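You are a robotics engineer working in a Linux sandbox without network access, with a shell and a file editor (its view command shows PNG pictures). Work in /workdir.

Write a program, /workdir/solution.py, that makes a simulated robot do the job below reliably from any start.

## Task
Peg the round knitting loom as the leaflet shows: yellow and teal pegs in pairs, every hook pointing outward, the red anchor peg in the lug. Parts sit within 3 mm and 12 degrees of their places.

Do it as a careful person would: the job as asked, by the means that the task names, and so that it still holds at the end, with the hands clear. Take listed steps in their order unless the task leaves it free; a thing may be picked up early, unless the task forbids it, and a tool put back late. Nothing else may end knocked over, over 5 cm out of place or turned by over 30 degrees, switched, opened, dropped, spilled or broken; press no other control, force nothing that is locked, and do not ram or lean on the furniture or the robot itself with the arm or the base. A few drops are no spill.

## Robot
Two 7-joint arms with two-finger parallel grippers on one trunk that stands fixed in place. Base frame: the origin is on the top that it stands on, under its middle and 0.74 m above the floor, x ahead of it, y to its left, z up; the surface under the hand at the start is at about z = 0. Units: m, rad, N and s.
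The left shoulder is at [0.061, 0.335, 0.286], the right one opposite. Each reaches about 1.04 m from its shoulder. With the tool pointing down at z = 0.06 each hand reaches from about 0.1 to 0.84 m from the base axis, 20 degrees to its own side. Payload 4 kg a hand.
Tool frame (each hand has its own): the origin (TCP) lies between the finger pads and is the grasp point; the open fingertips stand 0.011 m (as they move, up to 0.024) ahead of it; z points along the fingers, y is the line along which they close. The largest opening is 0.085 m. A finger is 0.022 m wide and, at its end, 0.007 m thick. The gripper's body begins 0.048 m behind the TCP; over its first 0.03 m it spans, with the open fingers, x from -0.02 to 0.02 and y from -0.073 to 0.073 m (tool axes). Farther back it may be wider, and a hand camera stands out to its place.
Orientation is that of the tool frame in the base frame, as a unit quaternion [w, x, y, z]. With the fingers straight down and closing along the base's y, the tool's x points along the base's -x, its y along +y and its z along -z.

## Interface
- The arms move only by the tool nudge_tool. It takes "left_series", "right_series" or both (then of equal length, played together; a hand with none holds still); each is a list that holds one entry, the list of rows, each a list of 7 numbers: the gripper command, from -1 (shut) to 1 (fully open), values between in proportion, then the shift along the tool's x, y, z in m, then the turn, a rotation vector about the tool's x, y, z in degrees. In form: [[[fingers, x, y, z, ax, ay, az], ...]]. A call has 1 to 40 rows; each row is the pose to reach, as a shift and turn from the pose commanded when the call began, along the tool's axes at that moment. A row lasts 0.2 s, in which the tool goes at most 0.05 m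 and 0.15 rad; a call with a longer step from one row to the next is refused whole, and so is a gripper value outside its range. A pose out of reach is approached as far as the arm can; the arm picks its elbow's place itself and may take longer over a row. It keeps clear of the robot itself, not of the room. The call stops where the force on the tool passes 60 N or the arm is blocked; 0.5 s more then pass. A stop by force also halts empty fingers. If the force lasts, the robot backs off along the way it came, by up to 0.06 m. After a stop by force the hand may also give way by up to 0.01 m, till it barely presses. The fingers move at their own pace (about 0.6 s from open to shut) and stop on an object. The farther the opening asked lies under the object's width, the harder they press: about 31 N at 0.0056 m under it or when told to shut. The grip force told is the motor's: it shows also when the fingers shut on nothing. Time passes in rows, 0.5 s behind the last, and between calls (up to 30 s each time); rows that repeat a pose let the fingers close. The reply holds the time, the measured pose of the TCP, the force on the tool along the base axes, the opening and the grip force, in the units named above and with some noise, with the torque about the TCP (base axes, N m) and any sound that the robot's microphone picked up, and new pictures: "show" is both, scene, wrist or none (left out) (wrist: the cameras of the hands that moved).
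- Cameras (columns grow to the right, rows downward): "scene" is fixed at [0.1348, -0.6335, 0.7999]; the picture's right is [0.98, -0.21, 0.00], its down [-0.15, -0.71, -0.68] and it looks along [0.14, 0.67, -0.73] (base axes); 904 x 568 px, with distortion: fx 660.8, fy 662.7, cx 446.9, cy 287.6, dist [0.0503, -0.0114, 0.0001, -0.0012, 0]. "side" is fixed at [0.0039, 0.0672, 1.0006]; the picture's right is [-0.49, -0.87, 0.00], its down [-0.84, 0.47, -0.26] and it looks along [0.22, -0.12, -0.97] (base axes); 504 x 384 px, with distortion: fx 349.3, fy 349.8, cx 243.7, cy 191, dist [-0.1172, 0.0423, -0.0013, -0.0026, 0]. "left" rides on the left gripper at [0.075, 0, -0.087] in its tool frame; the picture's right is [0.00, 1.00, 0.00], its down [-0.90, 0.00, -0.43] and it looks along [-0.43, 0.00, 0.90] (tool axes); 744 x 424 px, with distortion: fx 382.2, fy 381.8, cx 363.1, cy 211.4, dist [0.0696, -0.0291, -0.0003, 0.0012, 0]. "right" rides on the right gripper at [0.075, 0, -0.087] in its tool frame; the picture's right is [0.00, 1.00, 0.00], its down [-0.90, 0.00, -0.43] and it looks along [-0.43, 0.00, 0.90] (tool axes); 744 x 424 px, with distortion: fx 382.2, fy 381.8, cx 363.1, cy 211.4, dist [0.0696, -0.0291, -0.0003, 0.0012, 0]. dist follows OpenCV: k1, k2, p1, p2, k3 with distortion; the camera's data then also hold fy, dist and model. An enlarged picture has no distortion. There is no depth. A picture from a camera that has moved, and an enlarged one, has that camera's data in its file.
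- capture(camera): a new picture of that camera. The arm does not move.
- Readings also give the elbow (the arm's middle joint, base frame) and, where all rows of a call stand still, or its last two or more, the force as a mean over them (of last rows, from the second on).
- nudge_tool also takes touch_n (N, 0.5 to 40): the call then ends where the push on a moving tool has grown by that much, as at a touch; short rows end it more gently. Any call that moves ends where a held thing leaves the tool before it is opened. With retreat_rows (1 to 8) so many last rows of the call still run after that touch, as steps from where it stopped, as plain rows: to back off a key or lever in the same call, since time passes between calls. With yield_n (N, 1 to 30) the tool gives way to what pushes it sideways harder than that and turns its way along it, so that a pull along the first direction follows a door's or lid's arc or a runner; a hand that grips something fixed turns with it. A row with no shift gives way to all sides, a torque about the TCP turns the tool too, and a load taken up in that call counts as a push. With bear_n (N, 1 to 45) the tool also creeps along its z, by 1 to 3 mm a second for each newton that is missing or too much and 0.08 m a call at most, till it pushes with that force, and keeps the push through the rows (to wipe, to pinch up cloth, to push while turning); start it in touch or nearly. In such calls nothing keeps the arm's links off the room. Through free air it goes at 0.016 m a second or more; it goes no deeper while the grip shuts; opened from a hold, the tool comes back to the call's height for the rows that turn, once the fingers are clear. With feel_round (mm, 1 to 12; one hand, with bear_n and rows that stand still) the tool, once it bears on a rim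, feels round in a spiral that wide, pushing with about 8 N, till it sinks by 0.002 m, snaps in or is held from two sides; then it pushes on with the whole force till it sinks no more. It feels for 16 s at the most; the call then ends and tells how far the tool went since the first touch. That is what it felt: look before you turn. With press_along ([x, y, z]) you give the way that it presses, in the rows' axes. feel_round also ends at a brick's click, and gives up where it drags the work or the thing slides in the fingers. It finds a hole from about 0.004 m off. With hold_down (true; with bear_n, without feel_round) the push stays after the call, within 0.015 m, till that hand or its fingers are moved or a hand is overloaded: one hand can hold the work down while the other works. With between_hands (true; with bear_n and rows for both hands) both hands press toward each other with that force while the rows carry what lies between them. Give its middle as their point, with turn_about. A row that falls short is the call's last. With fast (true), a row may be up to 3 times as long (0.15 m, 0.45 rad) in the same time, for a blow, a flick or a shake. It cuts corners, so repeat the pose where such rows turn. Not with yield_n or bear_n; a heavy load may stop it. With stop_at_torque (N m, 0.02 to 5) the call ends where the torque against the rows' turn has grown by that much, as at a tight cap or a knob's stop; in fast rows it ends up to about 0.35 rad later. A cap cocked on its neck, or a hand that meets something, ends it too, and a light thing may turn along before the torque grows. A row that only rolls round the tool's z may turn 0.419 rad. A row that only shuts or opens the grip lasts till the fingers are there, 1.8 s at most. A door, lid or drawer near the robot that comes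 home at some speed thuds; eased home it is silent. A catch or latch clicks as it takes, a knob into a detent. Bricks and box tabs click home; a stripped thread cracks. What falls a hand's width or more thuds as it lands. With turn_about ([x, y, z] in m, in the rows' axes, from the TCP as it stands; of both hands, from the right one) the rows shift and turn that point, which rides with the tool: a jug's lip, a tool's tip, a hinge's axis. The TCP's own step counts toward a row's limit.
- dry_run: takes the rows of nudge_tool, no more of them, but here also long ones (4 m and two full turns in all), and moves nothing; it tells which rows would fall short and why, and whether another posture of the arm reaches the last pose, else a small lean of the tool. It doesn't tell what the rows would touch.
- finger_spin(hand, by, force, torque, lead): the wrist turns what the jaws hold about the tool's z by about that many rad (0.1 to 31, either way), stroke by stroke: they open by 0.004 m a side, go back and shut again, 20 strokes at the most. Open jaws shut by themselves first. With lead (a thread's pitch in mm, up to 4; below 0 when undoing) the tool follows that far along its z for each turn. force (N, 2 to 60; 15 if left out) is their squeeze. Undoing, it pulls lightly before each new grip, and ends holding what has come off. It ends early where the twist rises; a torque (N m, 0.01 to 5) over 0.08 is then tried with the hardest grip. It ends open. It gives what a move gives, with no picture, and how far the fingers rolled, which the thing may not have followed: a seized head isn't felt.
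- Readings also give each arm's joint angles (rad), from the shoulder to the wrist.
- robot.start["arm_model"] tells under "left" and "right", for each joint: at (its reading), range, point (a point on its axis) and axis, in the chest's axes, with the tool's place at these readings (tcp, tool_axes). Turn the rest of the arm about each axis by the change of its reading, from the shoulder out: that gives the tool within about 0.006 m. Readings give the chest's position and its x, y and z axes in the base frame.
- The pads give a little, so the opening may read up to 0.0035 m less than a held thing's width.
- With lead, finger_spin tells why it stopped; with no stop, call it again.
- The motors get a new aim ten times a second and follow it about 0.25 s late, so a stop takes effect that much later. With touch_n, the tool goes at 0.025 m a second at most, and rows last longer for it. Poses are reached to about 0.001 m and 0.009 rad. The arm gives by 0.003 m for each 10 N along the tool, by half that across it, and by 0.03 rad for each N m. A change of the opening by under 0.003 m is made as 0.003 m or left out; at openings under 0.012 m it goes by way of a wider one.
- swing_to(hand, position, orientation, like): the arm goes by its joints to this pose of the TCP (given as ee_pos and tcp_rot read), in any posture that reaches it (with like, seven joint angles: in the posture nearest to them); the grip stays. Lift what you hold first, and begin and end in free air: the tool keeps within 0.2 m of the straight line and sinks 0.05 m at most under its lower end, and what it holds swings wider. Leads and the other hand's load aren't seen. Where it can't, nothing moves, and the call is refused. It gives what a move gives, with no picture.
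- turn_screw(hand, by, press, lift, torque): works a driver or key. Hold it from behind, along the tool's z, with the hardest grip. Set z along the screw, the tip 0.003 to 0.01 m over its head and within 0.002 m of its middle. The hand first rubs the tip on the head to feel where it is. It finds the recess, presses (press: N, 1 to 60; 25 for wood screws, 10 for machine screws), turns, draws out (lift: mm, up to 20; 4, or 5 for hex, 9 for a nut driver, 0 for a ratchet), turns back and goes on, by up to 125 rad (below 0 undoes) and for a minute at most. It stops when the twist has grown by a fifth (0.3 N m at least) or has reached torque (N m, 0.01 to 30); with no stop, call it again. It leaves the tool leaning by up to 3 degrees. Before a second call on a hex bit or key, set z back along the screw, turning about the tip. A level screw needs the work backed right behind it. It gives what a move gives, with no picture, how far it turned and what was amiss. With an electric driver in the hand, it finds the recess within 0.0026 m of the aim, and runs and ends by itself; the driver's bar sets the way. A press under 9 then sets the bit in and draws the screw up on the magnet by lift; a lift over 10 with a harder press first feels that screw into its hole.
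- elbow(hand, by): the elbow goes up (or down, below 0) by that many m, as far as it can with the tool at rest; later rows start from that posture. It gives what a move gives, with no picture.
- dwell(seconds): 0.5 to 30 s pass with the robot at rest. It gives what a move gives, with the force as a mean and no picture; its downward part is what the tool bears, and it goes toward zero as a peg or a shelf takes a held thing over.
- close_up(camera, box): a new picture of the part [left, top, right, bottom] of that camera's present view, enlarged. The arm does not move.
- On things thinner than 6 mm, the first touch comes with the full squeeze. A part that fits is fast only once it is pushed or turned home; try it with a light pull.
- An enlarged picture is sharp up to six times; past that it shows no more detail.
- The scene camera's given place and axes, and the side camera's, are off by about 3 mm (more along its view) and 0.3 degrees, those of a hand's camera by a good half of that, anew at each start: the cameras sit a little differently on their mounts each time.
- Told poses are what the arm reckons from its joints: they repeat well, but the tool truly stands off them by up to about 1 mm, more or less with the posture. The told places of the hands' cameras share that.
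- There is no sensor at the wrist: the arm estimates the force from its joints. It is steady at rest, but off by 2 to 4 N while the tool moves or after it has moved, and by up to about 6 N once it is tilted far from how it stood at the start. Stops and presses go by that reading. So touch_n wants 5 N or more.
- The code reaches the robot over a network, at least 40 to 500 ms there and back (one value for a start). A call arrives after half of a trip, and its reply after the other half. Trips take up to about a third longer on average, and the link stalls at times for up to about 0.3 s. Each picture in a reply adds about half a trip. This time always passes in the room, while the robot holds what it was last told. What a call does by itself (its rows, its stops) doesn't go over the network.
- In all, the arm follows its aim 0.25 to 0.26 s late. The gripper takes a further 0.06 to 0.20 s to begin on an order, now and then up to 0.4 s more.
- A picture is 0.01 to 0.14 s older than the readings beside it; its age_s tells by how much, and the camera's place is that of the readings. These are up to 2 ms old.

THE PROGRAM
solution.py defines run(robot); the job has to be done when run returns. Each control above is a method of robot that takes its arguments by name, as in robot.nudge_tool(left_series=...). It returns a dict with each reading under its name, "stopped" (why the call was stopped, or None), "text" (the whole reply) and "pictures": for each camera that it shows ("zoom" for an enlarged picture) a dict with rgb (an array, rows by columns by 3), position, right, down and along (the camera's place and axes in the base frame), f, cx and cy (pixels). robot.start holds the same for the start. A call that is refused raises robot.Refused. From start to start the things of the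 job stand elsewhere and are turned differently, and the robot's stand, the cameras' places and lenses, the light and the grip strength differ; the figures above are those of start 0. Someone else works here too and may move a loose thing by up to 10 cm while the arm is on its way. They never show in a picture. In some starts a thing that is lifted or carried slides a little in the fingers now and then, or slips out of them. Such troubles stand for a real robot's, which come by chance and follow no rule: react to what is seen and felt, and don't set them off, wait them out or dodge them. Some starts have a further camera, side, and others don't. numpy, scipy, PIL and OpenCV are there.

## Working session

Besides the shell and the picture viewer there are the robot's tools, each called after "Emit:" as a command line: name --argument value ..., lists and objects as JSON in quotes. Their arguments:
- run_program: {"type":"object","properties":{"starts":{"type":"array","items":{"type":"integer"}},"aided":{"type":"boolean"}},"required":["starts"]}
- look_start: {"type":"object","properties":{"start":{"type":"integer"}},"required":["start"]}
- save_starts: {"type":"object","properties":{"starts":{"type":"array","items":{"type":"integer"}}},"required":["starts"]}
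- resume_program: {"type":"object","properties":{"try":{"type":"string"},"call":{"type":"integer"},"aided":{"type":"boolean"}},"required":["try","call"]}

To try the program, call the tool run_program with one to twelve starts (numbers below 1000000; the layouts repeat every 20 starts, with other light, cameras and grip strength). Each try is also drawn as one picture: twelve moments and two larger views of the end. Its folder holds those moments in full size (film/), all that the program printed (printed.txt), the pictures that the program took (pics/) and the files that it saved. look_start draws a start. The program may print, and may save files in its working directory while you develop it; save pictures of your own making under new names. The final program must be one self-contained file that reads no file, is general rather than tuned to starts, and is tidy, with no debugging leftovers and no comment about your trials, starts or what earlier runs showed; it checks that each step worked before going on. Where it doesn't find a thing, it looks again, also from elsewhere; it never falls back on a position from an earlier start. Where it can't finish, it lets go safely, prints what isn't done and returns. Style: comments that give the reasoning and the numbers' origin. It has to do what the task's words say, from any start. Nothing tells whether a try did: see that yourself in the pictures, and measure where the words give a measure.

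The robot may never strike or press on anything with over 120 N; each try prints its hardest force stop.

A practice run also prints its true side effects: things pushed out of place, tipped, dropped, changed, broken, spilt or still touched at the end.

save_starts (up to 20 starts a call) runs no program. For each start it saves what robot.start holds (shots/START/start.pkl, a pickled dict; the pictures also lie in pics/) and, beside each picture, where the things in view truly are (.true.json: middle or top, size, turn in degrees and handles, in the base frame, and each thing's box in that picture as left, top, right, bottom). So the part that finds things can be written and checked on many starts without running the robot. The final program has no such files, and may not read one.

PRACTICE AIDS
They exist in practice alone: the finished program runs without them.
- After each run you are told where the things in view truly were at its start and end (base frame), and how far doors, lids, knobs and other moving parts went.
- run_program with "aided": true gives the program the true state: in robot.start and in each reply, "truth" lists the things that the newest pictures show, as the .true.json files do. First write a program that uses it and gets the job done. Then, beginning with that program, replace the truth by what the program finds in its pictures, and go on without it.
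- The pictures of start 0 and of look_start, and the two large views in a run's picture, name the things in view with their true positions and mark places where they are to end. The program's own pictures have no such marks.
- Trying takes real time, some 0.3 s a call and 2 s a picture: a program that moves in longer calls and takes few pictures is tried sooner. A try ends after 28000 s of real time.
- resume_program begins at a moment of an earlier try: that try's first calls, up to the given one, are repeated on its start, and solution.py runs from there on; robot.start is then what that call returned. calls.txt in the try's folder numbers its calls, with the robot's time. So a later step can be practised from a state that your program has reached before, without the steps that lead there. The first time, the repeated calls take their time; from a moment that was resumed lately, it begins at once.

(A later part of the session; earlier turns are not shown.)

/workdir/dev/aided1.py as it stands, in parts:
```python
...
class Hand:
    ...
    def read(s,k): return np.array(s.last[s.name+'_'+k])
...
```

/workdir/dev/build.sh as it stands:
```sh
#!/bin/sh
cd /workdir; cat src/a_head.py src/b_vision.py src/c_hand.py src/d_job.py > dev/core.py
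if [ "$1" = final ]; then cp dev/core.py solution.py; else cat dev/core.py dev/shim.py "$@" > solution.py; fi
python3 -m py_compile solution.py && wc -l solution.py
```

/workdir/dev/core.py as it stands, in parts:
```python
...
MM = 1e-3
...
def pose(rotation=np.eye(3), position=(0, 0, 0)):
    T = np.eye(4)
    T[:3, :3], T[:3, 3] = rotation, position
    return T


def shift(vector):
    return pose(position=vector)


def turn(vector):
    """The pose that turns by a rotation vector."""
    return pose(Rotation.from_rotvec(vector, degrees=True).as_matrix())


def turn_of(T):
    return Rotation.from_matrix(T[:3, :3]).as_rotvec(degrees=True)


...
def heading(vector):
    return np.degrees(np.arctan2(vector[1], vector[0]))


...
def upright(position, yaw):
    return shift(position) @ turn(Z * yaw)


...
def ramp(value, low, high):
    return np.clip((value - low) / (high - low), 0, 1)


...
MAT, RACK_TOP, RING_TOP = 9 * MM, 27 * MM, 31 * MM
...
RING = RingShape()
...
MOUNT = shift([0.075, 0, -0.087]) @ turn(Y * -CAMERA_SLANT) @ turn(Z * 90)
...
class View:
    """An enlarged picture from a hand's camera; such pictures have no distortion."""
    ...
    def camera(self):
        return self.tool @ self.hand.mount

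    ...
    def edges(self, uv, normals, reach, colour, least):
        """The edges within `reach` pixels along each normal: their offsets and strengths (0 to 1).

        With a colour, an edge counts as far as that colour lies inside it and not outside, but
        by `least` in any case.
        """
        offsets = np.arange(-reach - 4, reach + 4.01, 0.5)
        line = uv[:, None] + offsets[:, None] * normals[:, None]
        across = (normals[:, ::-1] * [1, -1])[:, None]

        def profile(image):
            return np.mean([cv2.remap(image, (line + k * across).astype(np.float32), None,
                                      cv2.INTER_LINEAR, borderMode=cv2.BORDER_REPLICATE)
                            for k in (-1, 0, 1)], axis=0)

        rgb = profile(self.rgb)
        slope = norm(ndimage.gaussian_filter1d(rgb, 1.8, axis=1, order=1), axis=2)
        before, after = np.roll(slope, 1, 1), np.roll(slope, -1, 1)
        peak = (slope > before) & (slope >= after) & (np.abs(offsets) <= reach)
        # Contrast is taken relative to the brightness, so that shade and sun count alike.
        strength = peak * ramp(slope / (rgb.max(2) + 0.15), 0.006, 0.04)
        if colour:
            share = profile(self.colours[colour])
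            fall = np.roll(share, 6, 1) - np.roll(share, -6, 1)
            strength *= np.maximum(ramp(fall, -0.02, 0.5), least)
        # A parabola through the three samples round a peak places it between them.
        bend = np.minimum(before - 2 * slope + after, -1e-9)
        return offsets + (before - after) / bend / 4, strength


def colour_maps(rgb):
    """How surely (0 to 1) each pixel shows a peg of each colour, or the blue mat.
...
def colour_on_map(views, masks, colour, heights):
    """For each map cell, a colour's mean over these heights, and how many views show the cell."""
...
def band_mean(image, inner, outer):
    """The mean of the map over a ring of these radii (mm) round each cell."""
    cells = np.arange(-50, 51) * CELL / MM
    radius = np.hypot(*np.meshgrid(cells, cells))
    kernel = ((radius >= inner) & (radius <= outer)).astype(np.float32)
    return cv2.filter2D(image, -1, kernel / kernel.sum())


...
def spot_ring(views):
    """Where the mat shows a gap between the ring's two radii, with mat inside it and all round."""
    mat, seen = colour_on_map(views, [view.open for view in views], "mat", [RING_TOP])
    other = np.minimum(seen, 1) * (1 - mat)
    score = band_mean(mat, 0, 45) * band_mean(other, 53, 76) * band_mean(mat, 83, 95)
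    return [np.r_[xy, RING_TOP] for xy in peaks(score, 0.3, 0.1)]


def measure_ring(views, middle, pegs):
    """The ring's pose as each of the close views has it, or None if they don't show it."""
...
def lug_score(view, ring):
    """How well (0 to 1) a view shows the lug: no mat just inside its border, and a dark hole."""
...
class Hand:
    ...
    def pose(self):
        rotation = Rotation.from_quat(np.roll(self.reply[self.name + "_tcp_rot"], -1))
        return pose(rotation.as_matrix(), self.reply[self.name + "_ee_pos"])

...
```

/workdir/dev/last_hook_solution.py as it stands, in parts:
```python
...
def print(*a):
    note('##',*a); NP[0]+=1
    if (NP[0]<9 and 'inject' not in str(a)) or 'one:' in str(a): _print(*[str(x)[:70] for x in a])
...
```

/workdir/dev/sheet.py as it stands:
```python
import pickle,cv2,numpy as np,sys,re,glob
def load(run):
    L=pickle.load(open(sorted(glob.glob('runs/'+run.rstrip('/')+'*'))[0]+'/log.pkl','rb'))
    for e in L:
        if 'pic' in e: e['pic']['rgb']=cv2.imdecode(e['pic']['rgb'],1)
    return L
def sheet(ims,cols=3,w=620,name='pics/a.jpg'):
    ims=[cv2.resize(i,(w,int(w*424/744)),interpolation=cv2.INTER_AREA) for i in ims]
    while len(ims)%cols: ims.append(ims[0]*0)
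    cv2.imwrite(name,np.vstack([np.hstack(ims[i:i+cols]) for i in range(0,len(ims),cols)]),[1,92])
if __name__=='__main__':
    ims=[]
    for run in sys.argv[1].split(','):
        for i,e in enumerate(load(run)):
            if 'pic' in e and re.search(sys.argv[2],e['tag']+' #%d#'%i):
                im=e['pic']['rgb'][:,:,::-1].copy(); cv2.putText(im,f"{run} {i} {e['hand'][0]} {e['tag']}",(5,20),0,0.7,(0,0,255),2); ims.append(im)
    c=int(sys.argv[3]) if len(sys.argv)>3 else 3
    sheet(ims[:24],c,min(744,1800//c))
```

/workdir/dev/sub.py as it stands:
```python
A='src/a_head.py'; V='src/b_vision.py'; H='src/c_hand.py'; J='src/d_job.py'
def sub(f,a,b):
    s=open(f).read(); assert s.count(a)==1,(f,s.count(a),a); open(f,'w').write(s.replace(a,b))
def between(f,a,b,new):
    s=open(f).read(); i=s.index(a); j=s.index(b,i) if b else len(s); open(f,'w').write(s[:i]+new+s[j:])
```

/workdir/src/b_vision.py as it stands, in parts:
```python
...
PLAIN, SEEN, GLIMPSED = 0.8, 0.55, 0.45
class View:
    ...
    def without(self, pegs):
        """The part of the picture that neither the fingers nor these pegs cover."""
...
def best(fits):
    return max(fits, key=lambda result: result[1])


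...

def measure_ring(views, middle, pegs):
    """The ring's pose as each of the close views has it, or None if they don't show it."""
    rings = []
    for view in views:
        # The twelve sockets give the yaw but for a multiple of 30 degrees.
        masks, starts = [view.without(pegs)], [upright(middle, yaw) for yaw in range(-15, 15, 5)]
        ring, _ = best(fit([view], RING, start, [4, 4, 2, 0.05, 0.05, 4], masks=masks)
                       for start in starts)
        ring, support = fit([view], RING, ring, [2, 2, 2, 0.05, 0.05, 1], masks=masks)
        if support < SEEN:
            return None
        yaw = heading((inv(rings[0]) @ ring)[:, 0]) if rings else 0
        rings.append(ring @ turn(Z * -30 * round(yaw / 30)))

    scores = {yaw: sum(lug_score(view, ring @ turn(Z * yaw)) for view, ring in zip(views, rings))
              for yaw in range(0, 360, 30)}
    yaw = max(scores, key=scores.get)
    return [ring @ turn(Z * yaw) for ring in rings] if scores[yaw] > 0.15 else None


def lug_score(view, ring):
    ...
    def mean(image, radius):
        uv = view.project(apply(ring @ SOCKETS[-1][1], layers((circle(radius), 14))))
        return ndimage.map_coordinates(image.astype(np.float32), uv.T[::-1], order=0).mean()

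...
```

View /tmp/ends.png

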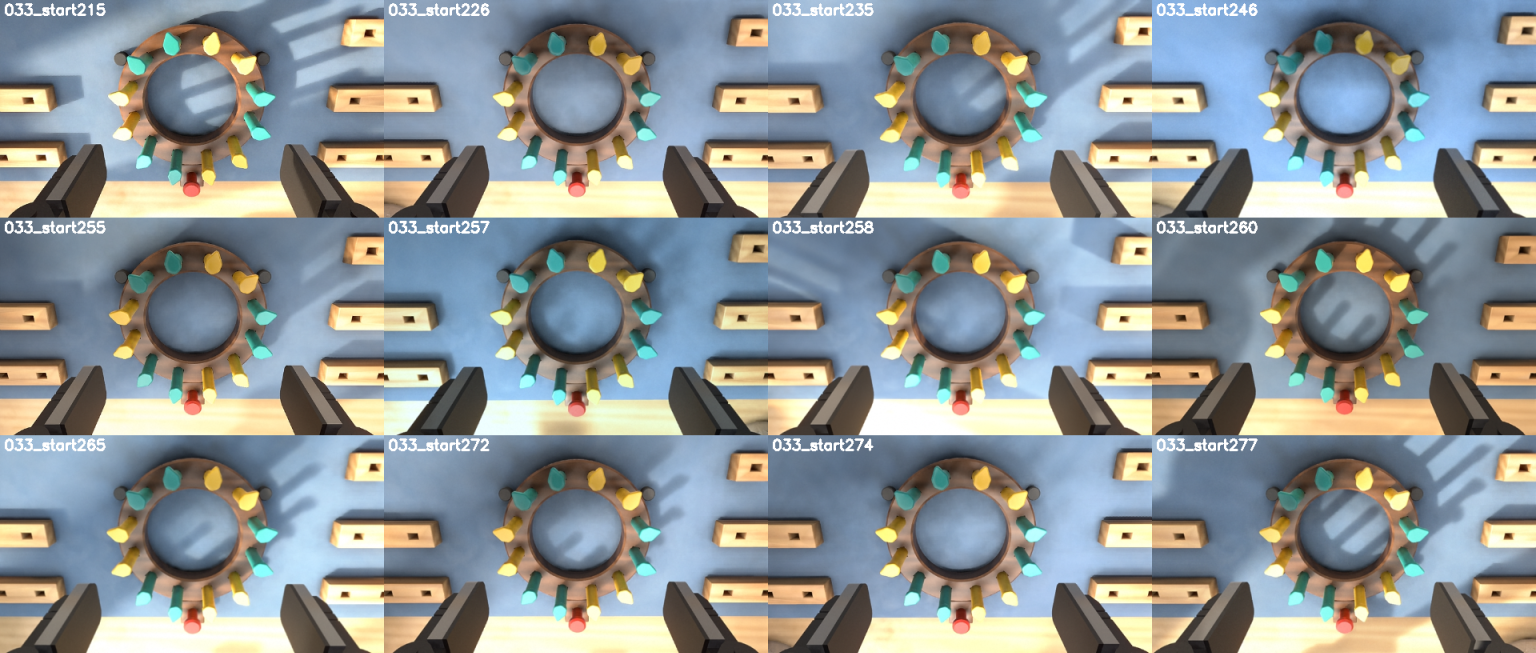

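```bash
cd /workdir && python3 - <<'E'
import glob,cv2,numpy as np
tiles=[]
for s,a,b in ((277,6,31),(246,14,19)):
    fs=sorted(glob.glob(f'runs/033_start{s}/pics/*_zoom.png'),key=lambda f:int(f.split('/')[-1].split('_')[0]))
    for i in range(a,b):
        im=cv2.resize(cv2.imread(fs[i]),(300,171),interpolation=cv2.INTER_AREA); cv2.putText(im,f'{s}:{i}',(5,18),0,0.6,(255,255,255),2); tiles.append(im)
cv2.imwrite('/tmp/s.png',np.vstack([np.hstack(tiles[i:i+5]) for i in range(0,len(tiles),5)]))
E
```

```text
(no output)
```

View /tmp/s.png

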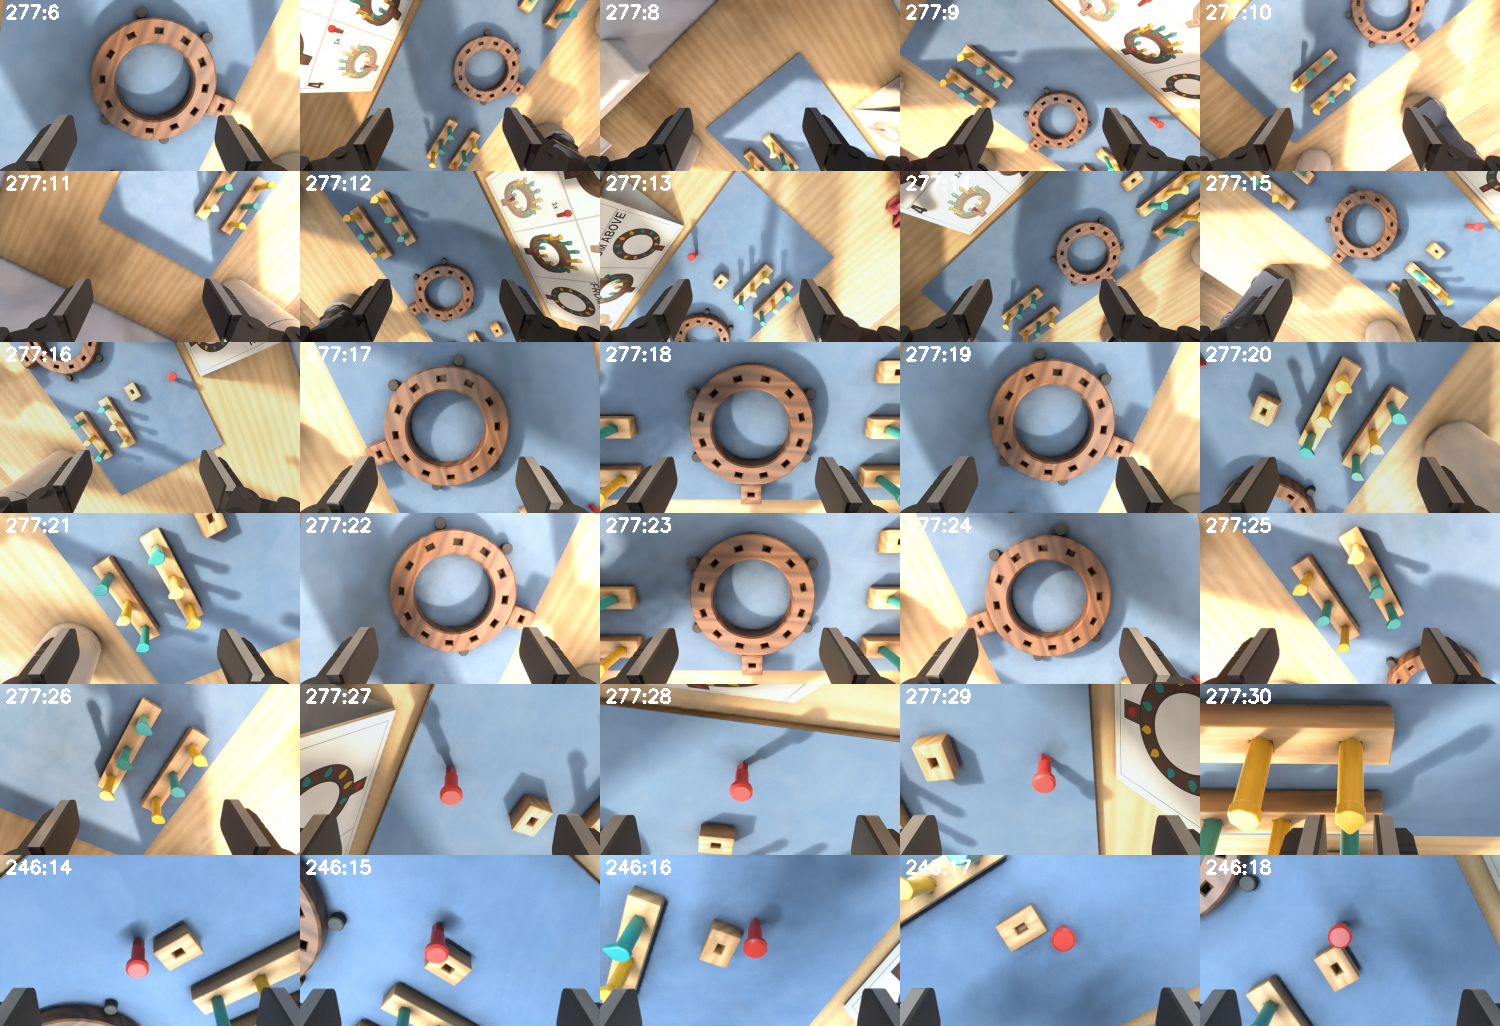

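```bash
cd /workdir && cat > dev/t17.py <<'E'
import sys,glob,json,types
exec(open('/workdir/dev/core.py').read())
np.set_printoptions(precision=2,suppress=True,linewidth=200)
def views(d,idx):
    fs=sorted(glob.glob(d+'/pics/*_zoom.png'),key=lambda f:int(f.split('/')[-1].split('_')[0])); out=[]
    for i in idx:
        j=json.load(open(fs[i][:-3]+'json')); cam=pose(np.array([j['right'],j['down'],j['along']]).T,j['position']); cam=shift(cam[:3,3])@turn(turn_of(cam))
        h=types.SimpleNamespace(pose=cam@inv(MOUNT),mount=MOUNT,width=.085,held=None)
        out.append(View(h,dict(j,rgb=cv2.imread(fs[i])[...,::-1])))
    return out
_fit=fit; SUP=[]
def fit(*a,**k):
    r=_fit(*a,**k); SUP.append(r[1]); return r
if __name__=='__main__':
  for d in sys.argv[1:]:
    W=views(d,range(4)); ms=spot_ring(W)
    mat,seen=colour_on_map(W,[v.open for v in W],'mat',[RING_TOP]); other=np.minimum(seen,1)*(1-mat)
    sc=(band_mean(mat,0,45)*band_mean(other,53,76)*band_mean(mat,83,95)).max()
    V=views(d,range(4,7)); SUP.clear(); R=measure_ring(V,ms[0],[])
    out=[d[-3:],'spot %.2f'%sc,ms[0][:2]*1e3,'sup',np.array(SUP[6::7])]
    if R:
        terms=np.vstack([np.c_[np.eye(3),-v.camera[:3,:3]] for v in V]+[np.r_[10*Z,0,0,0]]); s=np.concatenate([r[:3,3] for r in R]+[[10*RING_TOP]])
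        a=np.linalg.lstsq(terms,s,rcond=None)[0]; sc=sorted(sum(lug_score(v,r@turn(Z*y)) for v,r in zip(V,R)) for y in range(0,360,30))
        out+=['off',a[:2]*1e3-ms[0][:2]*1e3,'res %.2f'%(np.abs(terms@a-s).max()*1e3),'lug',np.array(sc[-2:])]
    print(*out)
E
time python3 dev/t17.py runs/033_start* runs/027_start10[0369]
```

```text
215 spot 0.70 [316. -78.] sup [0.89 0.89 0.88] off [-3.71 -2.19] res 0.09 lug [0.   2.52]
226 spot 0.70 [266.  70.] sup [0.91 0.93 0.92] off [-4.38 -0.07] res 0.17 lug [0.02 2.33]
235 spot 0.70 [314. -78.] sup [0.83 0.84 0.81] off [-1.91 -3.12] res 0.05 lug [0.03 2.18]
246 spot 0.84 [268.  70.] sup [0.82 0.86 0.83] off [-5.54  0.29] res 0.10 lug [0.   2.14]
255 spot 0.75 [316. -76.] sup [0.81 0.87 0.81] off [-2.32 -2.38] res 0.27 lug [0.   2.15]
257 spot 0.80 [264. -78.] sup [0.86 0.87 0.85] off [-1.86 -1.87] res 0.12 lug [0.   2.37]
258 spot 0.71 [314. -30.] sup [0.84 0.87 0.87] off [-1.46 -0.65] res 0.16 lug [0.   2.47]
260 spot 0.70 [314. -26.] sup [0.84 0.85 0.86] off [-2.43 -3.69] res 0.11 lug [0.   2.46]
265 spot 0.83 [314. -28.] sup [0.8  0.82 0.76] off [-2.68 -0.96] res 0.04 lug [0.   2.14]
272 spot 0.73 [316. -28.] sup [0.89 0.92 0.9 ] off [-3.23 -1.43] res 0.25 lug [0.   2.18]
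274 spot 0.78 [268.  70.] sup [0.52]
277 spot 0.74 [268. -76.] sup [0.28]
100 spot 0.81 [316. -28.] sup [0.92 0.89 0.9 ] off [-3.98 -3.13] res 0.13 lug [0.  2.3]
103 spot 0.77 [314. -30.] sup [0.87 0.87 0.85] off [-1.59 -1.77] res 0.07 lug [0.04 2.4 ]
106 spot 0.76 [266.  68.] sup [0.88 0.88 0.88] off [-3.19  2.18] res 0.12 lug [0.08 2.24]
109 spot 0.82 [316.  20.] sup [0.85 0.89 0.89] off [-3.18  0.68] res 0.13 lug [0.   2.27]
real	0m33.516s
user	0m33.666s
sys	0m0.328s
```

```bash
cd /workdir && cat > dev/t18.py <<'E'
__name__='x'; exec(open('/workdir/dev/t17.py').read())
import time
rng=np.random.default_rng(0)
truth={'274':(262,70),'277':(262,-80),'265':(312,-30),'246':(262,70),'235':(312,-80),'255':(312,-80)}
for sp in (4,7,10):
  res={}
  for s,xy in truth.items():
    V=views('runs/033_start'+s,range(4,7))
    for r in (6,10,14,18):
        for v in V:
            for k in range(3):
                a=rng.uniform(0,7); m=np.r_[np.array(xy)+r*np.array([np.cos(a),np.sin(a)]),31]*MM
                T,sup=_fit([v],RING,upright(m,rng.uniform(0,30)),[sp,sp,0.5,0.05,0.05,0.05])
                res.setdefault(r,[]).append(norm(T[:2,3]*1e3-xy))
  print(sp,{r:(np.mean(np.array(e)<4).round(2),np.max(e).round(1)) for r,e in res.items()})
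E
time python3 dev/t18.py
```

```text
4 {6: (np.float64(0.81), np.float64(6.0)), 10: (np.float64(0.04), np.float64(10.2)), 14: (np.float64(0.0), np.float64(14.0)), 18: (np.float64(0.0), np.float64(18.1))}
7 {6: (np.float64(0.76), np.float64(6.1)), 10: (np.float64(0.13), np.float64(9.8)), 14: (np.float64(0.0), np.float64(13.9)), 18: (np.float64(0.0), np.float64(17.6))}
10 {6: (np.float64(0.87), np.float64(6.6)), 10: (np.float64(0.31), np.float64(9.6)), 14: (np.float64(0.06), np.float64(11.9)), 18: (np.float64(0.0), np.float64(16.3))}
real	0m52.003s
user	0m51.961s
sys	0m0.853s
```

```bash
cd /workdir && cat > /tmp/e4.py <<'E'
exec(open('/workdir/dev/sub.py').read())
between(V,'def measure_ring(','    scores = {yaw','''def measure_ring(views, middle, pegs):
    """The ring's pose as each of the close views has it, or None if they don't show it."""
    rings = []
    for view in views:
        def fitted(starts, spread):
            return best(fit([view], RING, start, spread, masks=masks) for start in starts)

        # A fit draws the rims in from 5 mm away, and the rough middle may be twice as far off.
        masks, steps = [view.without(pegs)], itertools.product((0, -7, 7), (0, -7, 7), [0])
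        ring, _ = fitted([shift(middle + np.array(step) * MM) for step in steps],
                         [4, 4, 0.5, 0.05, 0.05, 0.05])
        # The twelve sockets give the yaw but for a multiple of 30 degrees.
        ring, _ = fitted([ring @ turn(Z * yaw) for yaw in range(-15, 15, 5)],
                         [4, 4, 2, 0.05, 0.05, 4])
        ring, support = fitted([ring], [2, 2, 2, 0.05, 0.05, 1])
        if support < SEEN:
            return None
        yaw = heading((inv(rings[0]) @ ring)[:, 0]) if rings else 0
        rings.append(ring @ turn(Z * -30 * round(yaw / 30)))
''')
sub(V,'''    rings = []
    for view in views:
        def fitted(starts, spread):
            return best(fit([view], RING, start, spread, masks=masks) for start in starts)

        # A fit draws the rims in from 5 mm away, and the rough middle may be twice as far off.
        masks, steps = [view.without(pegs)], itertools.product((0, -7, 7), (0, -7, 7), [0])
        ring, _ = fitted([shift(middle + np.array(step) * MM) for step in steps],
                         [4, 4, 0.5, 0.05, 0.05, 0.05])
        # The twelve sockets give the yaw but for a multiple of 30 degrees.
        ring, _ = fitted([ring @ turn(Z * yaw) for yaw in range(-15, 15, 5)],
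                         [4, 4, 2, 0.05, 0.05, 4])
        ring, support = fitted([ring], [2, 2, 2, 0.05, 0.05, 1])
        if support < SEEN:
''','''    rings = []
    for view in views:
        ring, support = fit_ring(view, middle, view.without(pegs))
        if support < SEEN:
''')
sub(V,'def measure_ring(','''def fit_ring(view, middle, mask):
    """The ring's pose in a close view, but for a multiple of 30 degrees, and the fit's support."""
    def fitted(starts, spread):
        return best(fit([view], RING, start, spread, masks=[mask]) for start in starts)

    # A fit draws the rims in from 5 mm away, and the rough middle may be twice as far off.
    steps = np.array(list(itertools.product((0, -7, 7), (0, -7, 7), [0]))) * MM
    ring, _ = fitted([shift(middle + step) for step in steps], [4, 4, 0.5, 0.05, 0.05, 0.05])
    # The twelve sockets then give the yaw.
    ring, _ = fitted([ring @ turn(Z * yaw) for yaw in range(-15, 15, 5)], [4, 4, 2, 0.05, 0.05, 4])
    return fitted([ring], [2, 2, 2, 0.05, 0.05, 1])


def measure_ring(''')
E
python3 /tmp/e4.py; dev/build.sh; awk 'length>100{print FILENAME":"FNR": "$0}' src/*.py; cat > dev/t18.py <<'E'
__name__='x'; exec(open('/workdir/dev/t17.py').read())
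import time
rng=np.random.default_rng(0)
truth={'274':(262,70),'277':(262,-80),'265':(312,-30),'246':(262,70),'235':(312,-80),'255':(312,-80)}
res={}; t=time.time(); n=0
for s,xy in truth.items():
    V=views('runs/033_start'+s,range(4,7))
    for r in (0,6,10,13):
        for v in V:
                a=rng.uniform(0,7); m=np.r_[np.array(xy)+r*np.array([np.cos(a),np.sin(a)]),31]*MM
                T,sup=fit_ring(v,m,v.open); n+=1
                res.setdefault(r,[]).append((norm(T[:2,3]*1e3-xy),sup))
print({r:(np.mean(np.array(e)[:,1]>.7).round(2),np.max(e,0)[0].round(1),np.min(e,0)[1].round(2)) for r,e in res.items()},(time.time()-t)/n)
E
time python3 dev/t18.py
```

```text
1709 solution.py
{0: (np.float64(1.0), np.float64(3.9), np.float64(0.76)), 6: (np.float64(1.0), np.float64(3.9), np.float64(0.76)), 10: (np.float64(1.0), np.float64(3.9), np.float64(0.76)), 13: (np.float64(0.94), np.float64(5.1), np.float64(0.25))} 0.8729341559939914
real	1m3.195s
user	1m3.633s
sys	0m0.279s
```

Emit:
run_program --starts '[106,215,277,258]' --aided true

```text
start 106: the program ran to its end; ended at 596 s after 326 calls; force stops 0; side effects: none; picture: runs/034_start106/film.png
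truly, at the start (base frame, m): loom peg middle [0.19, -0.15, 0.042], turned -90.0 degrees; loom peg middle [0.19, 0.245, 0.042], turned -90.0 degrees; loom peg middle [0.26, 0.245, 0.042], turned -90.0 degrees; loom peg middle [0.26, -0.105, 0.042], turned -90.0 degrees; loom peg middle [0.26, 0.335, 0.042], turned -90.0 degrees; loom peg middle [0.26, -0.15, 0.042], turned -90.0 degrees; loom peg middle [0.19, 0.29, 0.042], turned -90.0 degrees; loom peg middle [0.19, -0.105, 0.042], turned -90.0 degrees; loom peg middle [0.26, -0.195, 0.042], turned -90.0 degrees; loom peg middle [0.19, 0.335, 0.042], turned -90.0 degrees; loom peg middle [0.19, -0.195, 0.042], turned -90.0 degrees; loom peg middle [0.26, 0.29, 0.042], turned -90.0 degrees; anchor peg middle [0.353, -0.077, 0.03], turned 84.0 degrees; knitting loom leaflet middle [0.585, 0.07, 0.133], turned -90.0 degrees; loom project board middle [0.307, 0.07, 0.014], turned -90.0 degrees; loom ring middle [0.248, 0.07, 0.02], turned -90.0 degrees
truly, at the end (base frame, m): loom peg middle [0.309, 0.023, 0.046], turned 46.0 degrees; loom peg middle [0.279, 0.134, 0.046], turned 165.0 degrees; loom peg middle [0.309, 0.117, 0.046], turned 136.0 degrees; loom peg middle [0.326, 0.087, 0.046], turned 104.0 degrees; loom peg middle [0.245, 0.134, 0.046], turned -165.0 degrees; loom peg middle [0.215, 0.023, 0.046], turned -45.0 degrees; loom peg middle [0.215, 0.117, 0.046], turned -135.0 degrees; loom peg middle [0.245, 0.006, 0.046], turned -16.0 degrees; loom peg middle [0.326, 0.053, 0.046], turned 75.0 degrees; loom peg middle [0.198, 0.053, 0.046], turned -74.0 degrees; loom peg middle [0.279, 0.006, 0.046], turned 15.0 degrees; loom peg middle [0.198, 0.087, 0.046], turned -105.0 degrees; anchor peg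 middle [0.17, 0.07, 0.038], turned -90.0 degrees; red jumper middle [0.133, -0.599, 0.028], its own corners (two of the hem, then the upper outer ends) [[0.142, -0.506, 0.005], [0.185, -0.711, 0.002], [0.122, -0.62, 0.001], [0.11, -0.607, 0.001]], the middle of its top edge [0.205, -0.624, 0.002], 15% lying open
Done: all 13 pegs are seen in their sockets.

start 215: the program ran to its end; ended at 593 s after 313 calls; force stops 0; side effects: none; picture: runs/034_start215/film.png
truly, at the start (base frame, m): loom peg middle [0.24, -0.3, 0.042], turned -90.0 degrees; loom peg middle [0.24, 0.095, 0.042], turned -90.0 degrees; loom peg middle [0.31, 0.095, 0.042], turned -90.0 degrees; loom peg middle [0.31, -0.255, 0.042], turned -90.0 degrees; loom peg middle [0.31, 0.185, 0.042], turned -90.0 degrees; loom peg middle [0.31, -0.3, 0.042], turned -90.0 degrees; loom peg middle [0.24, 0.14, 0.042], turned -90.0 degrees; loom peg middle [0.24, -0.255, 0.042], turned -90.0 degrees; loom peg middle [0.31, -0.345, 0.042], turned -90.0 degrees; loom peg middle [0.24, 0.185, 0.042], turned -90.0 degrees; loom peg middle [0.24, -0.345, 0.042], turned -90.0 degrees; loom peg middle [0.31, 0.14, 0.042], turned -90.0 degrees; anchor peg middle [0.421, -0.237, 0.03], turned -152.0 degrees; knitting loom leaflet middle [0.635, -0.08, 0.133], turned -90.0 degrees; loom project board middle [0.357, -0.08, 0.014], turned -90.0 degrees; loom ring middle [0.298, -0.08, 0.02], turned -90.0 degrees
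truly, at the end (base frame, m): loom peg middle [0.359, -0.126, 0.046], turned 45.0 degrees; loom peg middle [0.295, -0.016, 0.046], turned -165.0 degrees; loom peg middle [0.265, -0.033, 0.046], turned -135.0 degrees; loom peg middle [0.329, -0.144, 0.046], turned 15.0 degrees; loom peg middle [0.329, -0.016, 0.046], turned 165.0 degrees; loom peg middle [0.248, -0.097, 0.046], turned -75.0 degrees; loom peg middle [0.376, -0.063, 0.046], turned 105.0 degrees; loom peg middle [0.295, -0.144, 0.046], turned -15.0 degrees; loom peg middle [0.265, -0.127, 0.046], turned -44.0 degrees; loom peg middle [0.376, -0.097, 0.046], turned 75.0 degrees; loom peg middle [0.248, -0.063, 0.046], turned -105.0 degrees; loom peg middle [0.359, -0.033, 0.046], turned 134.0 degrees; anchor peg middle [0.22, -0.08, 0.038], turned 89.0 degrees; red jumper middle [0.183, -0.749, 0.028], its own corners (two of the hem, then the upper outer ends) [[0.192, -0.656, 0.005], [0.236, -0.861, 0.002], [0.173, -0.77, 0.001], [0.161, -0.757, 0.001]], the middle of its top edge [0.255, -0.773, 0.002], 15% lying open
Done: all 13 pegs are seen in their sockets.

start 277: the program ran to its end; ended at 577 s after 313 calls; force stops 0; side effects: none; picture: runs/034_start277/film.png
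truly, at the start (base frame, m): loom peg middle [0.19, -0.3, 0.042], turned -90.0 degrees; loom peg middle [0.19, 0.095, 0.042], turned -90.0 degrees; loom peg middle [0.26, 0.095, 0.042], turned -90.0 degrees; loom peg middle [0.26, -0.255, 0.042], turned -90.0 degrees; loom peg middle [0.26, 0.185, 0.042], turned -90.0 degrees; loom peg middle [0.26, -0.3, 0.042], turned -90.0 degrees; loom peg middle [0.19, 0.14, 0.042], turned -90.0 degrees; loom peg middle [0.19, -0.255, 0.042], turned -90.0 degrees; loom peg middle [0.26, -0.345, 0.042], turned -90.0 degrees; loom peg middle [0.19, 0.185, 0.042], turned -90.0 degrees; loom peg middle [0.19, -0.345, 0.042], turned -90.0 degrees; loom peg middle [0.26, 0.14, 0.042], turned -90.0 degrees; anchor peg middle [0.424, -0.271, 0.03], turned 146.0 degrees; knitting loom leaflet middle [0.583, -0.095, 0.133], turned -90.0 degrees; loom project board middle [0.307, -0.08, 0.014], turned -90.0 degrees; loom ring middle [0.248, -0.08, 0.02], turned -90.0 degrees
truly, at the end (base frame, m): loom peg middle [0.309, -0.127, 0.046], turned 45.0 degrees; loom peg middle [0.279, -0.016, 0.046], turned 165.0 degrees; loom peg middle [0.215, -0.033, 0.046], turned -135.0 degrees; loom peg middle [0.279, -0.144, 0.046], turned 16.0 degrees; loom peg middle [0.326, -0.097, 0.046], turned 77.0 degrees; loom peg middle [0.215, -0.127, 0.046], turned -46.0 degrees; loom peg middle [0.326, -0.063, 0.046], turned 105.0 degrees; loom peg middle [0.245, -0.144, 0.046], turned -15.0 degrees; loom peg middle [0.198, -0.097, 0.046], turned -75.0 degrees; loom peg middle [0.245, -0.016, 0.046], turned -165.0 degrees; loom peg middle [0.198, -0.063, 0.046], turned -104.0 degrees; loom peg middle [0.309, -0.033, 0.046], turned 135.0 degrees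; anchor peg middle [0.17, -0.08, 0.038], turned 89.0 degrees; red jumper middle [0.133, -0.749, 0.028], its own corners (two of the hem, then the upper outer ends) [[0.142, -0.656, 0.005], [0.185, -0.861, 0.002], [0.122, -0.77, 0.001], [0.11, -0.757, 0.001]], the middle of its top edge [0.205, -0.774, 0.002], 15% lying open
Done: all 13 pegs are seen in their sockets.

start 258: the program ran to its end; ended at 511 s after 312 calls; force stops 0; side effects: none; picture: runs/034_start258/film.png
truly, at the start (base frame, m): loom peg middle [0.24, -0.25, 0.042], turned -90.0 degrees; loom peg middle [0.24, 0.145, 0.042], turned -90.0 degrees; loom peg middle [0.31, 0.145, 0.042], turned -90.0 degrees; loom peg middle [0.31, -0.205, 0.042], turned -90.0 degrees; loom peg middle [0.31, 0.235, 0.042], turned -90.0 degrees; loom peg middle [0.31, -0.25, 0.042], turned -90.0 degrees; loom peg middle [0.24, 0.19, 0.042], turned -90.0 degrees; loom peg middle [0.24, -0.205, 0.042], turned -90.0 degrees; loom peg middle [0.31, -0.295, 0.042], turned -90.0 degrees; loom peg middle [0.24, 0.235, 0.042], turned -90.0 degrees; loom peg middle [0.24, -0.295, 0.042], turned -90.0 degrees; loom peg middle [0.31, 0.19, 0.042], turned -90.0 degrees; anchor peg middle [0.425, 0.128, 0.03], turned -136.0 degrees; knitting loom leaflet middle [0.635, -0.03, 0.133], turned -90.0 degrees; loom project board middle [0.357, -0.03, 0.014], turned -90.0 degrees; loom ring middle [0.298, -0.03, 0.02], turned -90.0 degrees
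truly, at the end (base frame, m): loom peg middle [0.248, -0.047, 0.046], turned -74.0 degrees; loom peg middle [0.376, -0.047, 0.046], turned 75.0 degrees; loom peg middle [0.265, 0.017, 0.046], turned -135.0 degrees; loom peg middle [0.329, -0.094, 0.046], turned 15.0 degrees; loom peg middle [0.329, 0.034, 0.046], turned 165.0 degrees; loom peg middle [0.265, -0.077, 0.046], turned -45.0 degrees; loom peg middle [0.359, 0.017, 0.046], turned 135.0 degrees; loom peg middle [0.248, -0.013, 0.046], turned -105.0 degrees; loom peg middle [0.359, -0.077, 0.046], turned 45.0 degrees; loom peg middle [0.295, 0.034, 0.046], turned -164.0 degrees; loom peg middle [0.295, -0.094, 0.046], turned -15.0 degrees; loom peg middle [0.376, -0.013, 0.046], turned 105.0 degrees; anchor peg middle [0.22, -0.03, 0.038], turned -90.0 degrees; red jumper middle [0.183, -0.699, 0.028], its own corners (two of the hem, then the upper outer ends) [[0.192, -0.606, 0.005], [0.235, -0.811, 0.002], [0.172, -0.72, 0.001], [0.16, -0.707, 0.001]], the middle of its top edge [0.255, -0.724, 0.002], 15% lying open
Done: all 13 pegs are seen in their sockets.
```

```bash
cd /workdir && for s in 106 215 277 258; do echo == $s; grep -h "stray\|push False" runs/034_start$s/notes.txt | cut -c1-130; python3 - <<E
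import re
L=open('runs/034_start$s/notes.txt').read()
r=re.findall(r'#(\d+) remeasure (\w+) ([\d.]+)',L); last=r[-1][0]
print('pick',sorted((float(c),b[0],a) for a,b,c in r if a!=last)[:4],'inspect',sorted((float(c),b[0]) for a,b,c in r if a==last)[:3],'held',sorted((float(c),a) for a,c in re.findall(r'#(\d+) held ([\d.]+)',L))[:4])
E
done
```

```text
== 106
  stray [354. -90.  21.] (array([352.8, -76.9,  30.3]), 0, False, np.float64(0.91)) 3.7s
  stray [ 256. -204.   21.] (array([ 261.7, -195. ,   42.1]), 0, True, np.float64(0.81)) 3.6s
pick [(0.81, 'y', '19'), (0.86, 'y', '27'), (0.91, 'r', '14'), (0.92, 'y', '32')] inspect [(0.84, 'y'), (0.87, 'y'), (0.91, 't')] held [(0.87, '83'), (0.94, '84'), (0.94, '85'), (0.96, '43')]
== 215
  stray [ 428. -244.   21.] (array([ 421.1, -236.4,   29.2]), 0, False, np.float64(0.9)) 3.7s
pick [(0.9, 'r', '14'), (0.93, 't', '72'), (0.93, 'y', '42'), (0.94, 'r', '77')] inspect [(0.85, 'y'), (0.85, 'y'), (0.87, 't')] held [(0.65, '28'), (0.65, '29'), (0.79, '38'), (0.82, '39')]
== 277
  stray [ 428. -280.   21.] (array([ 424.4, -271.4,   29.8]), 0, False, np.float64(0.89)) 3.8s
pick [(0.89, 'r', '14'), (0.91, 'r', '77'), (0.96, 't', '72'), (0.97, 'y', '42')] inspect [(0.86, 'y'), (0.87, 'y'), (0.89, 'y')] held [(0.77, '23'), (0.8, '28'), (0.86, '60'), (0.88, '58')]
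== 258
  stray [430. 118.  21.] (array([425.1, 128.2,  30.7]), 0, False, np.float64(0.9)) 3.6s
pick [(0.9, 'r', '14'), (0.91, 'y', '27'), (0.95, 't', '62'), (0.95, 'y', '42')] inspect [(0.84, 'y'), (0.85, 't'), (0.87, 'y')] held [(0.87, '78'), (0.95, '79'), (0.96, '80'), (0.98, '28')]
```

```bash
cd /workdir && cat dev/off.py | head -40; python3 - <<'E'
import pickle,cv2,numpy as np
exec(open('/workdir/dev/core.py').read())
t=[]
for s,i in ((215,28),(215,38),(277,23)):
    l=pickle.load(open(f'runs/034_start{s}/log.pkl','rb'))[i]; im=cv2.imdecode(l['pic']['rgb'],1)
    m=colour_maps(im.astype(np.float32)/255)['yellow']
    t.append(cv2.resize(np.vstack([im[...,::-1],np.dstack([m*255]*3).astype(np.uint8)]),(520,592),interpolation=cv2.INTER_AREA))
cv2.imwrite('/tmp/s.png',np.hstack(t))
E
```

```text
import sys,glob,pickle,time,types
sys.path.insert(0,'dev')
from sheet import load,sheet
for _f in ('a_head','b_vision'): exec(compile(open(f'src/{_f}.py').read(),_f,'exec'))
np.set_printoptions(precision=2,suppress=True,linewidth=200)
class FH:
    def __init__(s): s.mount=MOUNT.copy()
def mk(e,H,told=False):
    p=dict(e['pic']); h=H[e['hand']]
    if 'dist' in p:
        K=np.array([[p['f'],0,p['cx']],[0,p['fy'],p['cy']],[0,0,1]]); K2=K.copy(); K2[1,1]=p['f']
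        p['rgb']=cv2.undistort(p['rgb'],K,p['dist'],None,K2)
    h.pose=pose(Rotation.from_matrix(np.c_[p['right'],p['down'],p['along']]).as_matrix(),p['position'])@inv(MOUNT) if told else e['pose']
    h.width=float(e['width']); return View(h,p)
def ringtruth(L): 
    r=[np.array(t['centre']) for e in L for t in e.get('truth') or [] if t['name']=='loom ring'][0]+[.014,0,0]; r[2]=.031; return r
def img(v): return (v.rgb[:,:,::-1]*255).astype('u1').copy()
def draw(im,v,shape,T,sunk=False,col=(0,255,0)):
    for u,w in v.project(apply(T,shape.outline(v,T,sunk)[0])):
        if abs(u)<2000 and abs(w)<2000: cv2.circle(im,(int(u*16),int(w*16)),10,col,-1,cv2.LINE_AA,4)
    return im
RUNS=[r[5:] for r in sorted(glob.glob('runs/00[67]_*'))]
def calibrated(L):
    H={'left':FH(),'right':FH()}; r=ringtruth(L)
    for n,h in H.items():
        A=[];b=[]
        for e in L:
            if e['tag']=='ring' and e['hand']==n:
                v=mk(e,H); T,s=fit([v],RING,shift(r),[3,3,3,.05,.05,.3]); T,s=fit([v],RING,T,[1,1,2,.05,.05,.3])
                A.append(np.c_[np.eye(3),-v.camera[:3,:3]]); b.append(T[:3,3])
        A.append([[0,0,1,0,0,0]]); b.append([RING_TOP])
        x=np.linalg.lstsq(np.vstack(A),np.concatenate(b),rcond=None)[0]
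        h.mount=h.mount@shift(x[3:]); h.ring=x[:3]
    return H,r
COL={'Y':'yellow','T':'teal','R':'red'}
def mv(e):
    h=FH(); h.mount=e['mount']; h.pose=e['pose']; h.width=float(e['width']); return View(h,e['pic'])
def weights(v,shape,T,colour,sunk,near=0.25):
    points,normals=shape.outline(v,T,sunk); uv=v.project(apply(T,points)); width=max(near*v.scale(T)*MM,.6)
    o,s=v.edges(uv,normals,int(3*width)+1,colour,.6*(points[:,2:]>shape.length-.002)); s=(s*np.exp(-.5*(o/width)**2)).sum(1); return points,uv,ramp(s/(s+.2),0,.6)
```

View /tmp/s.png

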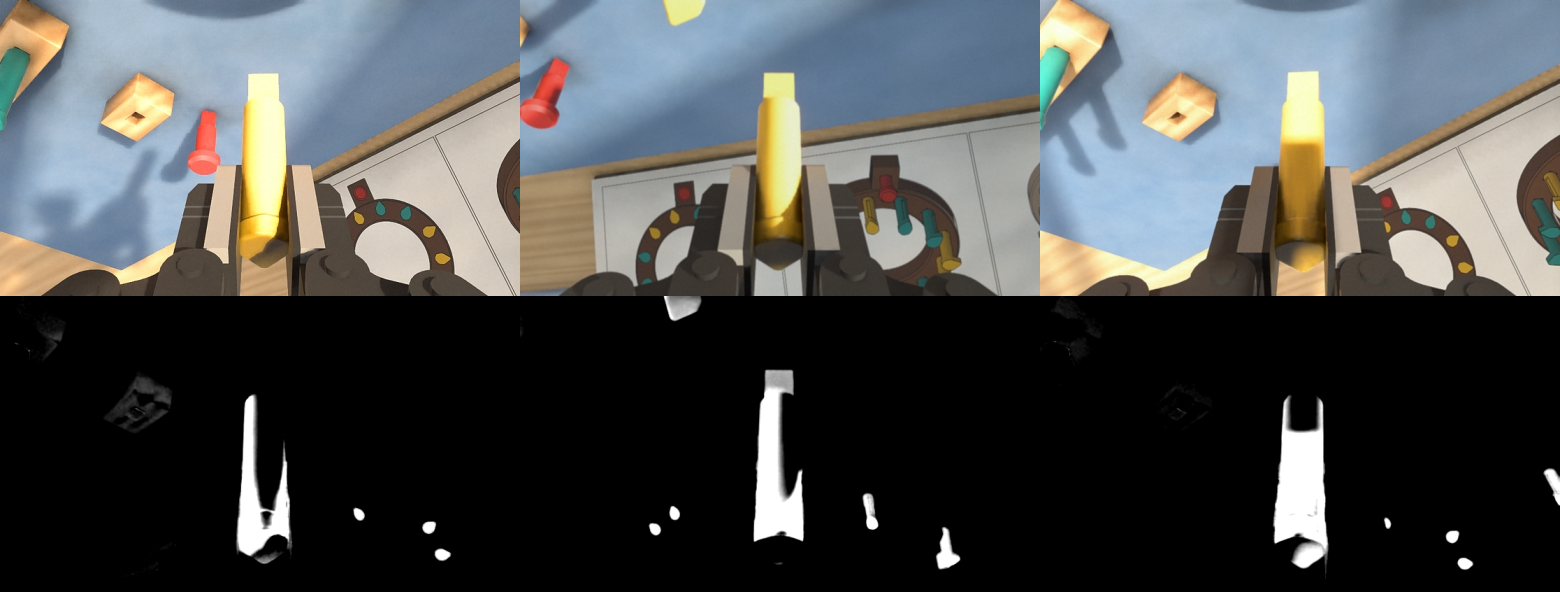

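```bash
cd /workdir && cp dev/core.py /tmp/core_old.py && cat > /tmp/e5.py <<'E'
exec(open('/workdir/dev/sub.py').read())
sub(V,'''        if colour:
            share = profile(self.colours[colour])
''','''        if colour == "yellow":
            # In the sun a yellow peg burns out: its red and green are clipped, and its colour lost.
            glare = ramp(rgb[..., :2].min(2), 0.92, 0.97)
            least = np.maximum(least, 0.6 * np.roll(glare, 6, 1))
        if colour:
            share = profile(self.colours[colour])
''')
E
python3 /tmp/e5.py; dev/build.sh; awk 'length>100{print FILENAME":"FNR": "$0}' src/*.py; cat > dev/t19.py <<'E'
import sys,pickle,types
def load(f):
    g={}; exec(open(f).read(),g); return g
O,N=load('/tmp/core_old.py'),load('/workdir/dev/core.py')
import numpy as np,cv2
np.set_printoptions(precision=2,suppress=True,linewidth=200)
for r in sys.argv[1:]:
    L=pickle.load(open(f'runs/{r}/log.pkl','rb')); rows=[]
    for i,e in enumerate(L):
        if e['tag'].startswith('see_held') and e['held'] and e['held'][0]=='yellow':
            out=[]
            for g in (O,N):
                h=types.SimpleNamespace(pose=e['pose'],mount=e['mount'],width=float(e['width']),held=g['Peg'](*e['held']))
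                v=g['View'](h,dict(e['pic'],rgb=cv2.imdecode(e['pic']['rgb'],1)))
                T,s=g['measure_held'](v,h,'push_home' in e['tag'])
                c=g['apply'](h.pose@T,np.array([.00205,0,.029])); t=min((np.array(t['centre']) for t in e['truth'] if 'peg' in t['name']),key=lambda t:np.linalg.norm(t-c))
                out+=[s,np.linalg.norm(t-c)*1e3]
            rows.append(out)
    rows=np.array(rows); print(r,'min support old/new',rows[:,0].min().round(2),rows[:,2].min().round(2),'err mean/max old',rows[:,1].mean().round(2),rows[:,1].max().round(2),'new',rows[:,3].mean().round(2),rows[:,3].max().round(2))
E
python3 dev/t19.py 034_start215 034_start277 034_start106 026_start35; sed -n 1,30p dev/t14.py
```

```text
1713 solution.py
034_start215 min support old/new 0.65 0.79 err mean/max old 0.88 1.71 new 0.86 1.7
034_start277 min support old/new 0.77 0.8 err mean/max old 0.98 1.73 new 0.99 1.76
034_start106 min support old/new 0.96 0.96 err mean/max old 1.08 1.91 new 1.08 1.91
026_start35 min support old/new 0.98 0.98 err mean/max old 1.01 1.67 new 1.01 1.67
exec(open('dev/off.py').read())
import os,re
def cases(runs):
    out=[]
    for run in runs:
        L=load(run); i=0
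        while i<len(L):
            if L[i]['tag'].startswith('examine'):
                j=i
                while j<len(L) and L[j]['tag'].startswith('examine') and np.allclose(L[j]['point'],L[i]['point']) and L[j]['hand']==L[i]['hand']: j+=1
                g=L[i]['point']; known=[Peg(*p) for p in L[i]['pegs']]
                T=[t for e in L[i:j] for t in e['truth'] or [] if 'peg' in t['name'] and all(norm(k.middle-t['centre'])>.008 for k in known)]
                if T and j-i>1:
                    t=min(T,key=lambda t:norm(t['centre']-g))
                    if norm(t['centre']-g)<.06: out.append((run,i,L[i:j],t))
                i=j
            else: i+=1
    return out
if not os.path.exists('/tmp/cases.pkl') or 'new' in sys.argv:
    runs=[r[5:] for r in sorted(glob.glob('runs/0*_*')) if int(r[5:8])>=10 and os.path.exists(r+'/log.pkl')]
    pickle.dump(cases(runs),open('/tmp/cases.pkl','wb'))
C=pickle.load(open('/tmp/cases.pkl','rb'))
def colour_of(views,t):
    if 'anchor' in t['name']: return 'red'
    return max(('yellow','teal'),key=lambda c:sum(cv2.blur(v.colours[c],(9,9))[tuple(np.clip(v.project(np.array(t['centre'])).astype(int),0,[743,423])[::-1])] for v in views))
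def judge(p,t):
    if p is None: return 'NONE',True
    s=p.surface; cen=apply(p.pose,np.array([2.05*MM*(p.shape is LOOM_PEG),0,p.shape.length/2])); d=norm(cen-t['centre'])*1e3; dt=tilt(p.pose)-t['tilt']
    return 'd %.1f tilt %d/%d'%(d,tilt(p.pose),t['tilt']),d>3 or abs(dt)>6
if __name__=='__main__':
```

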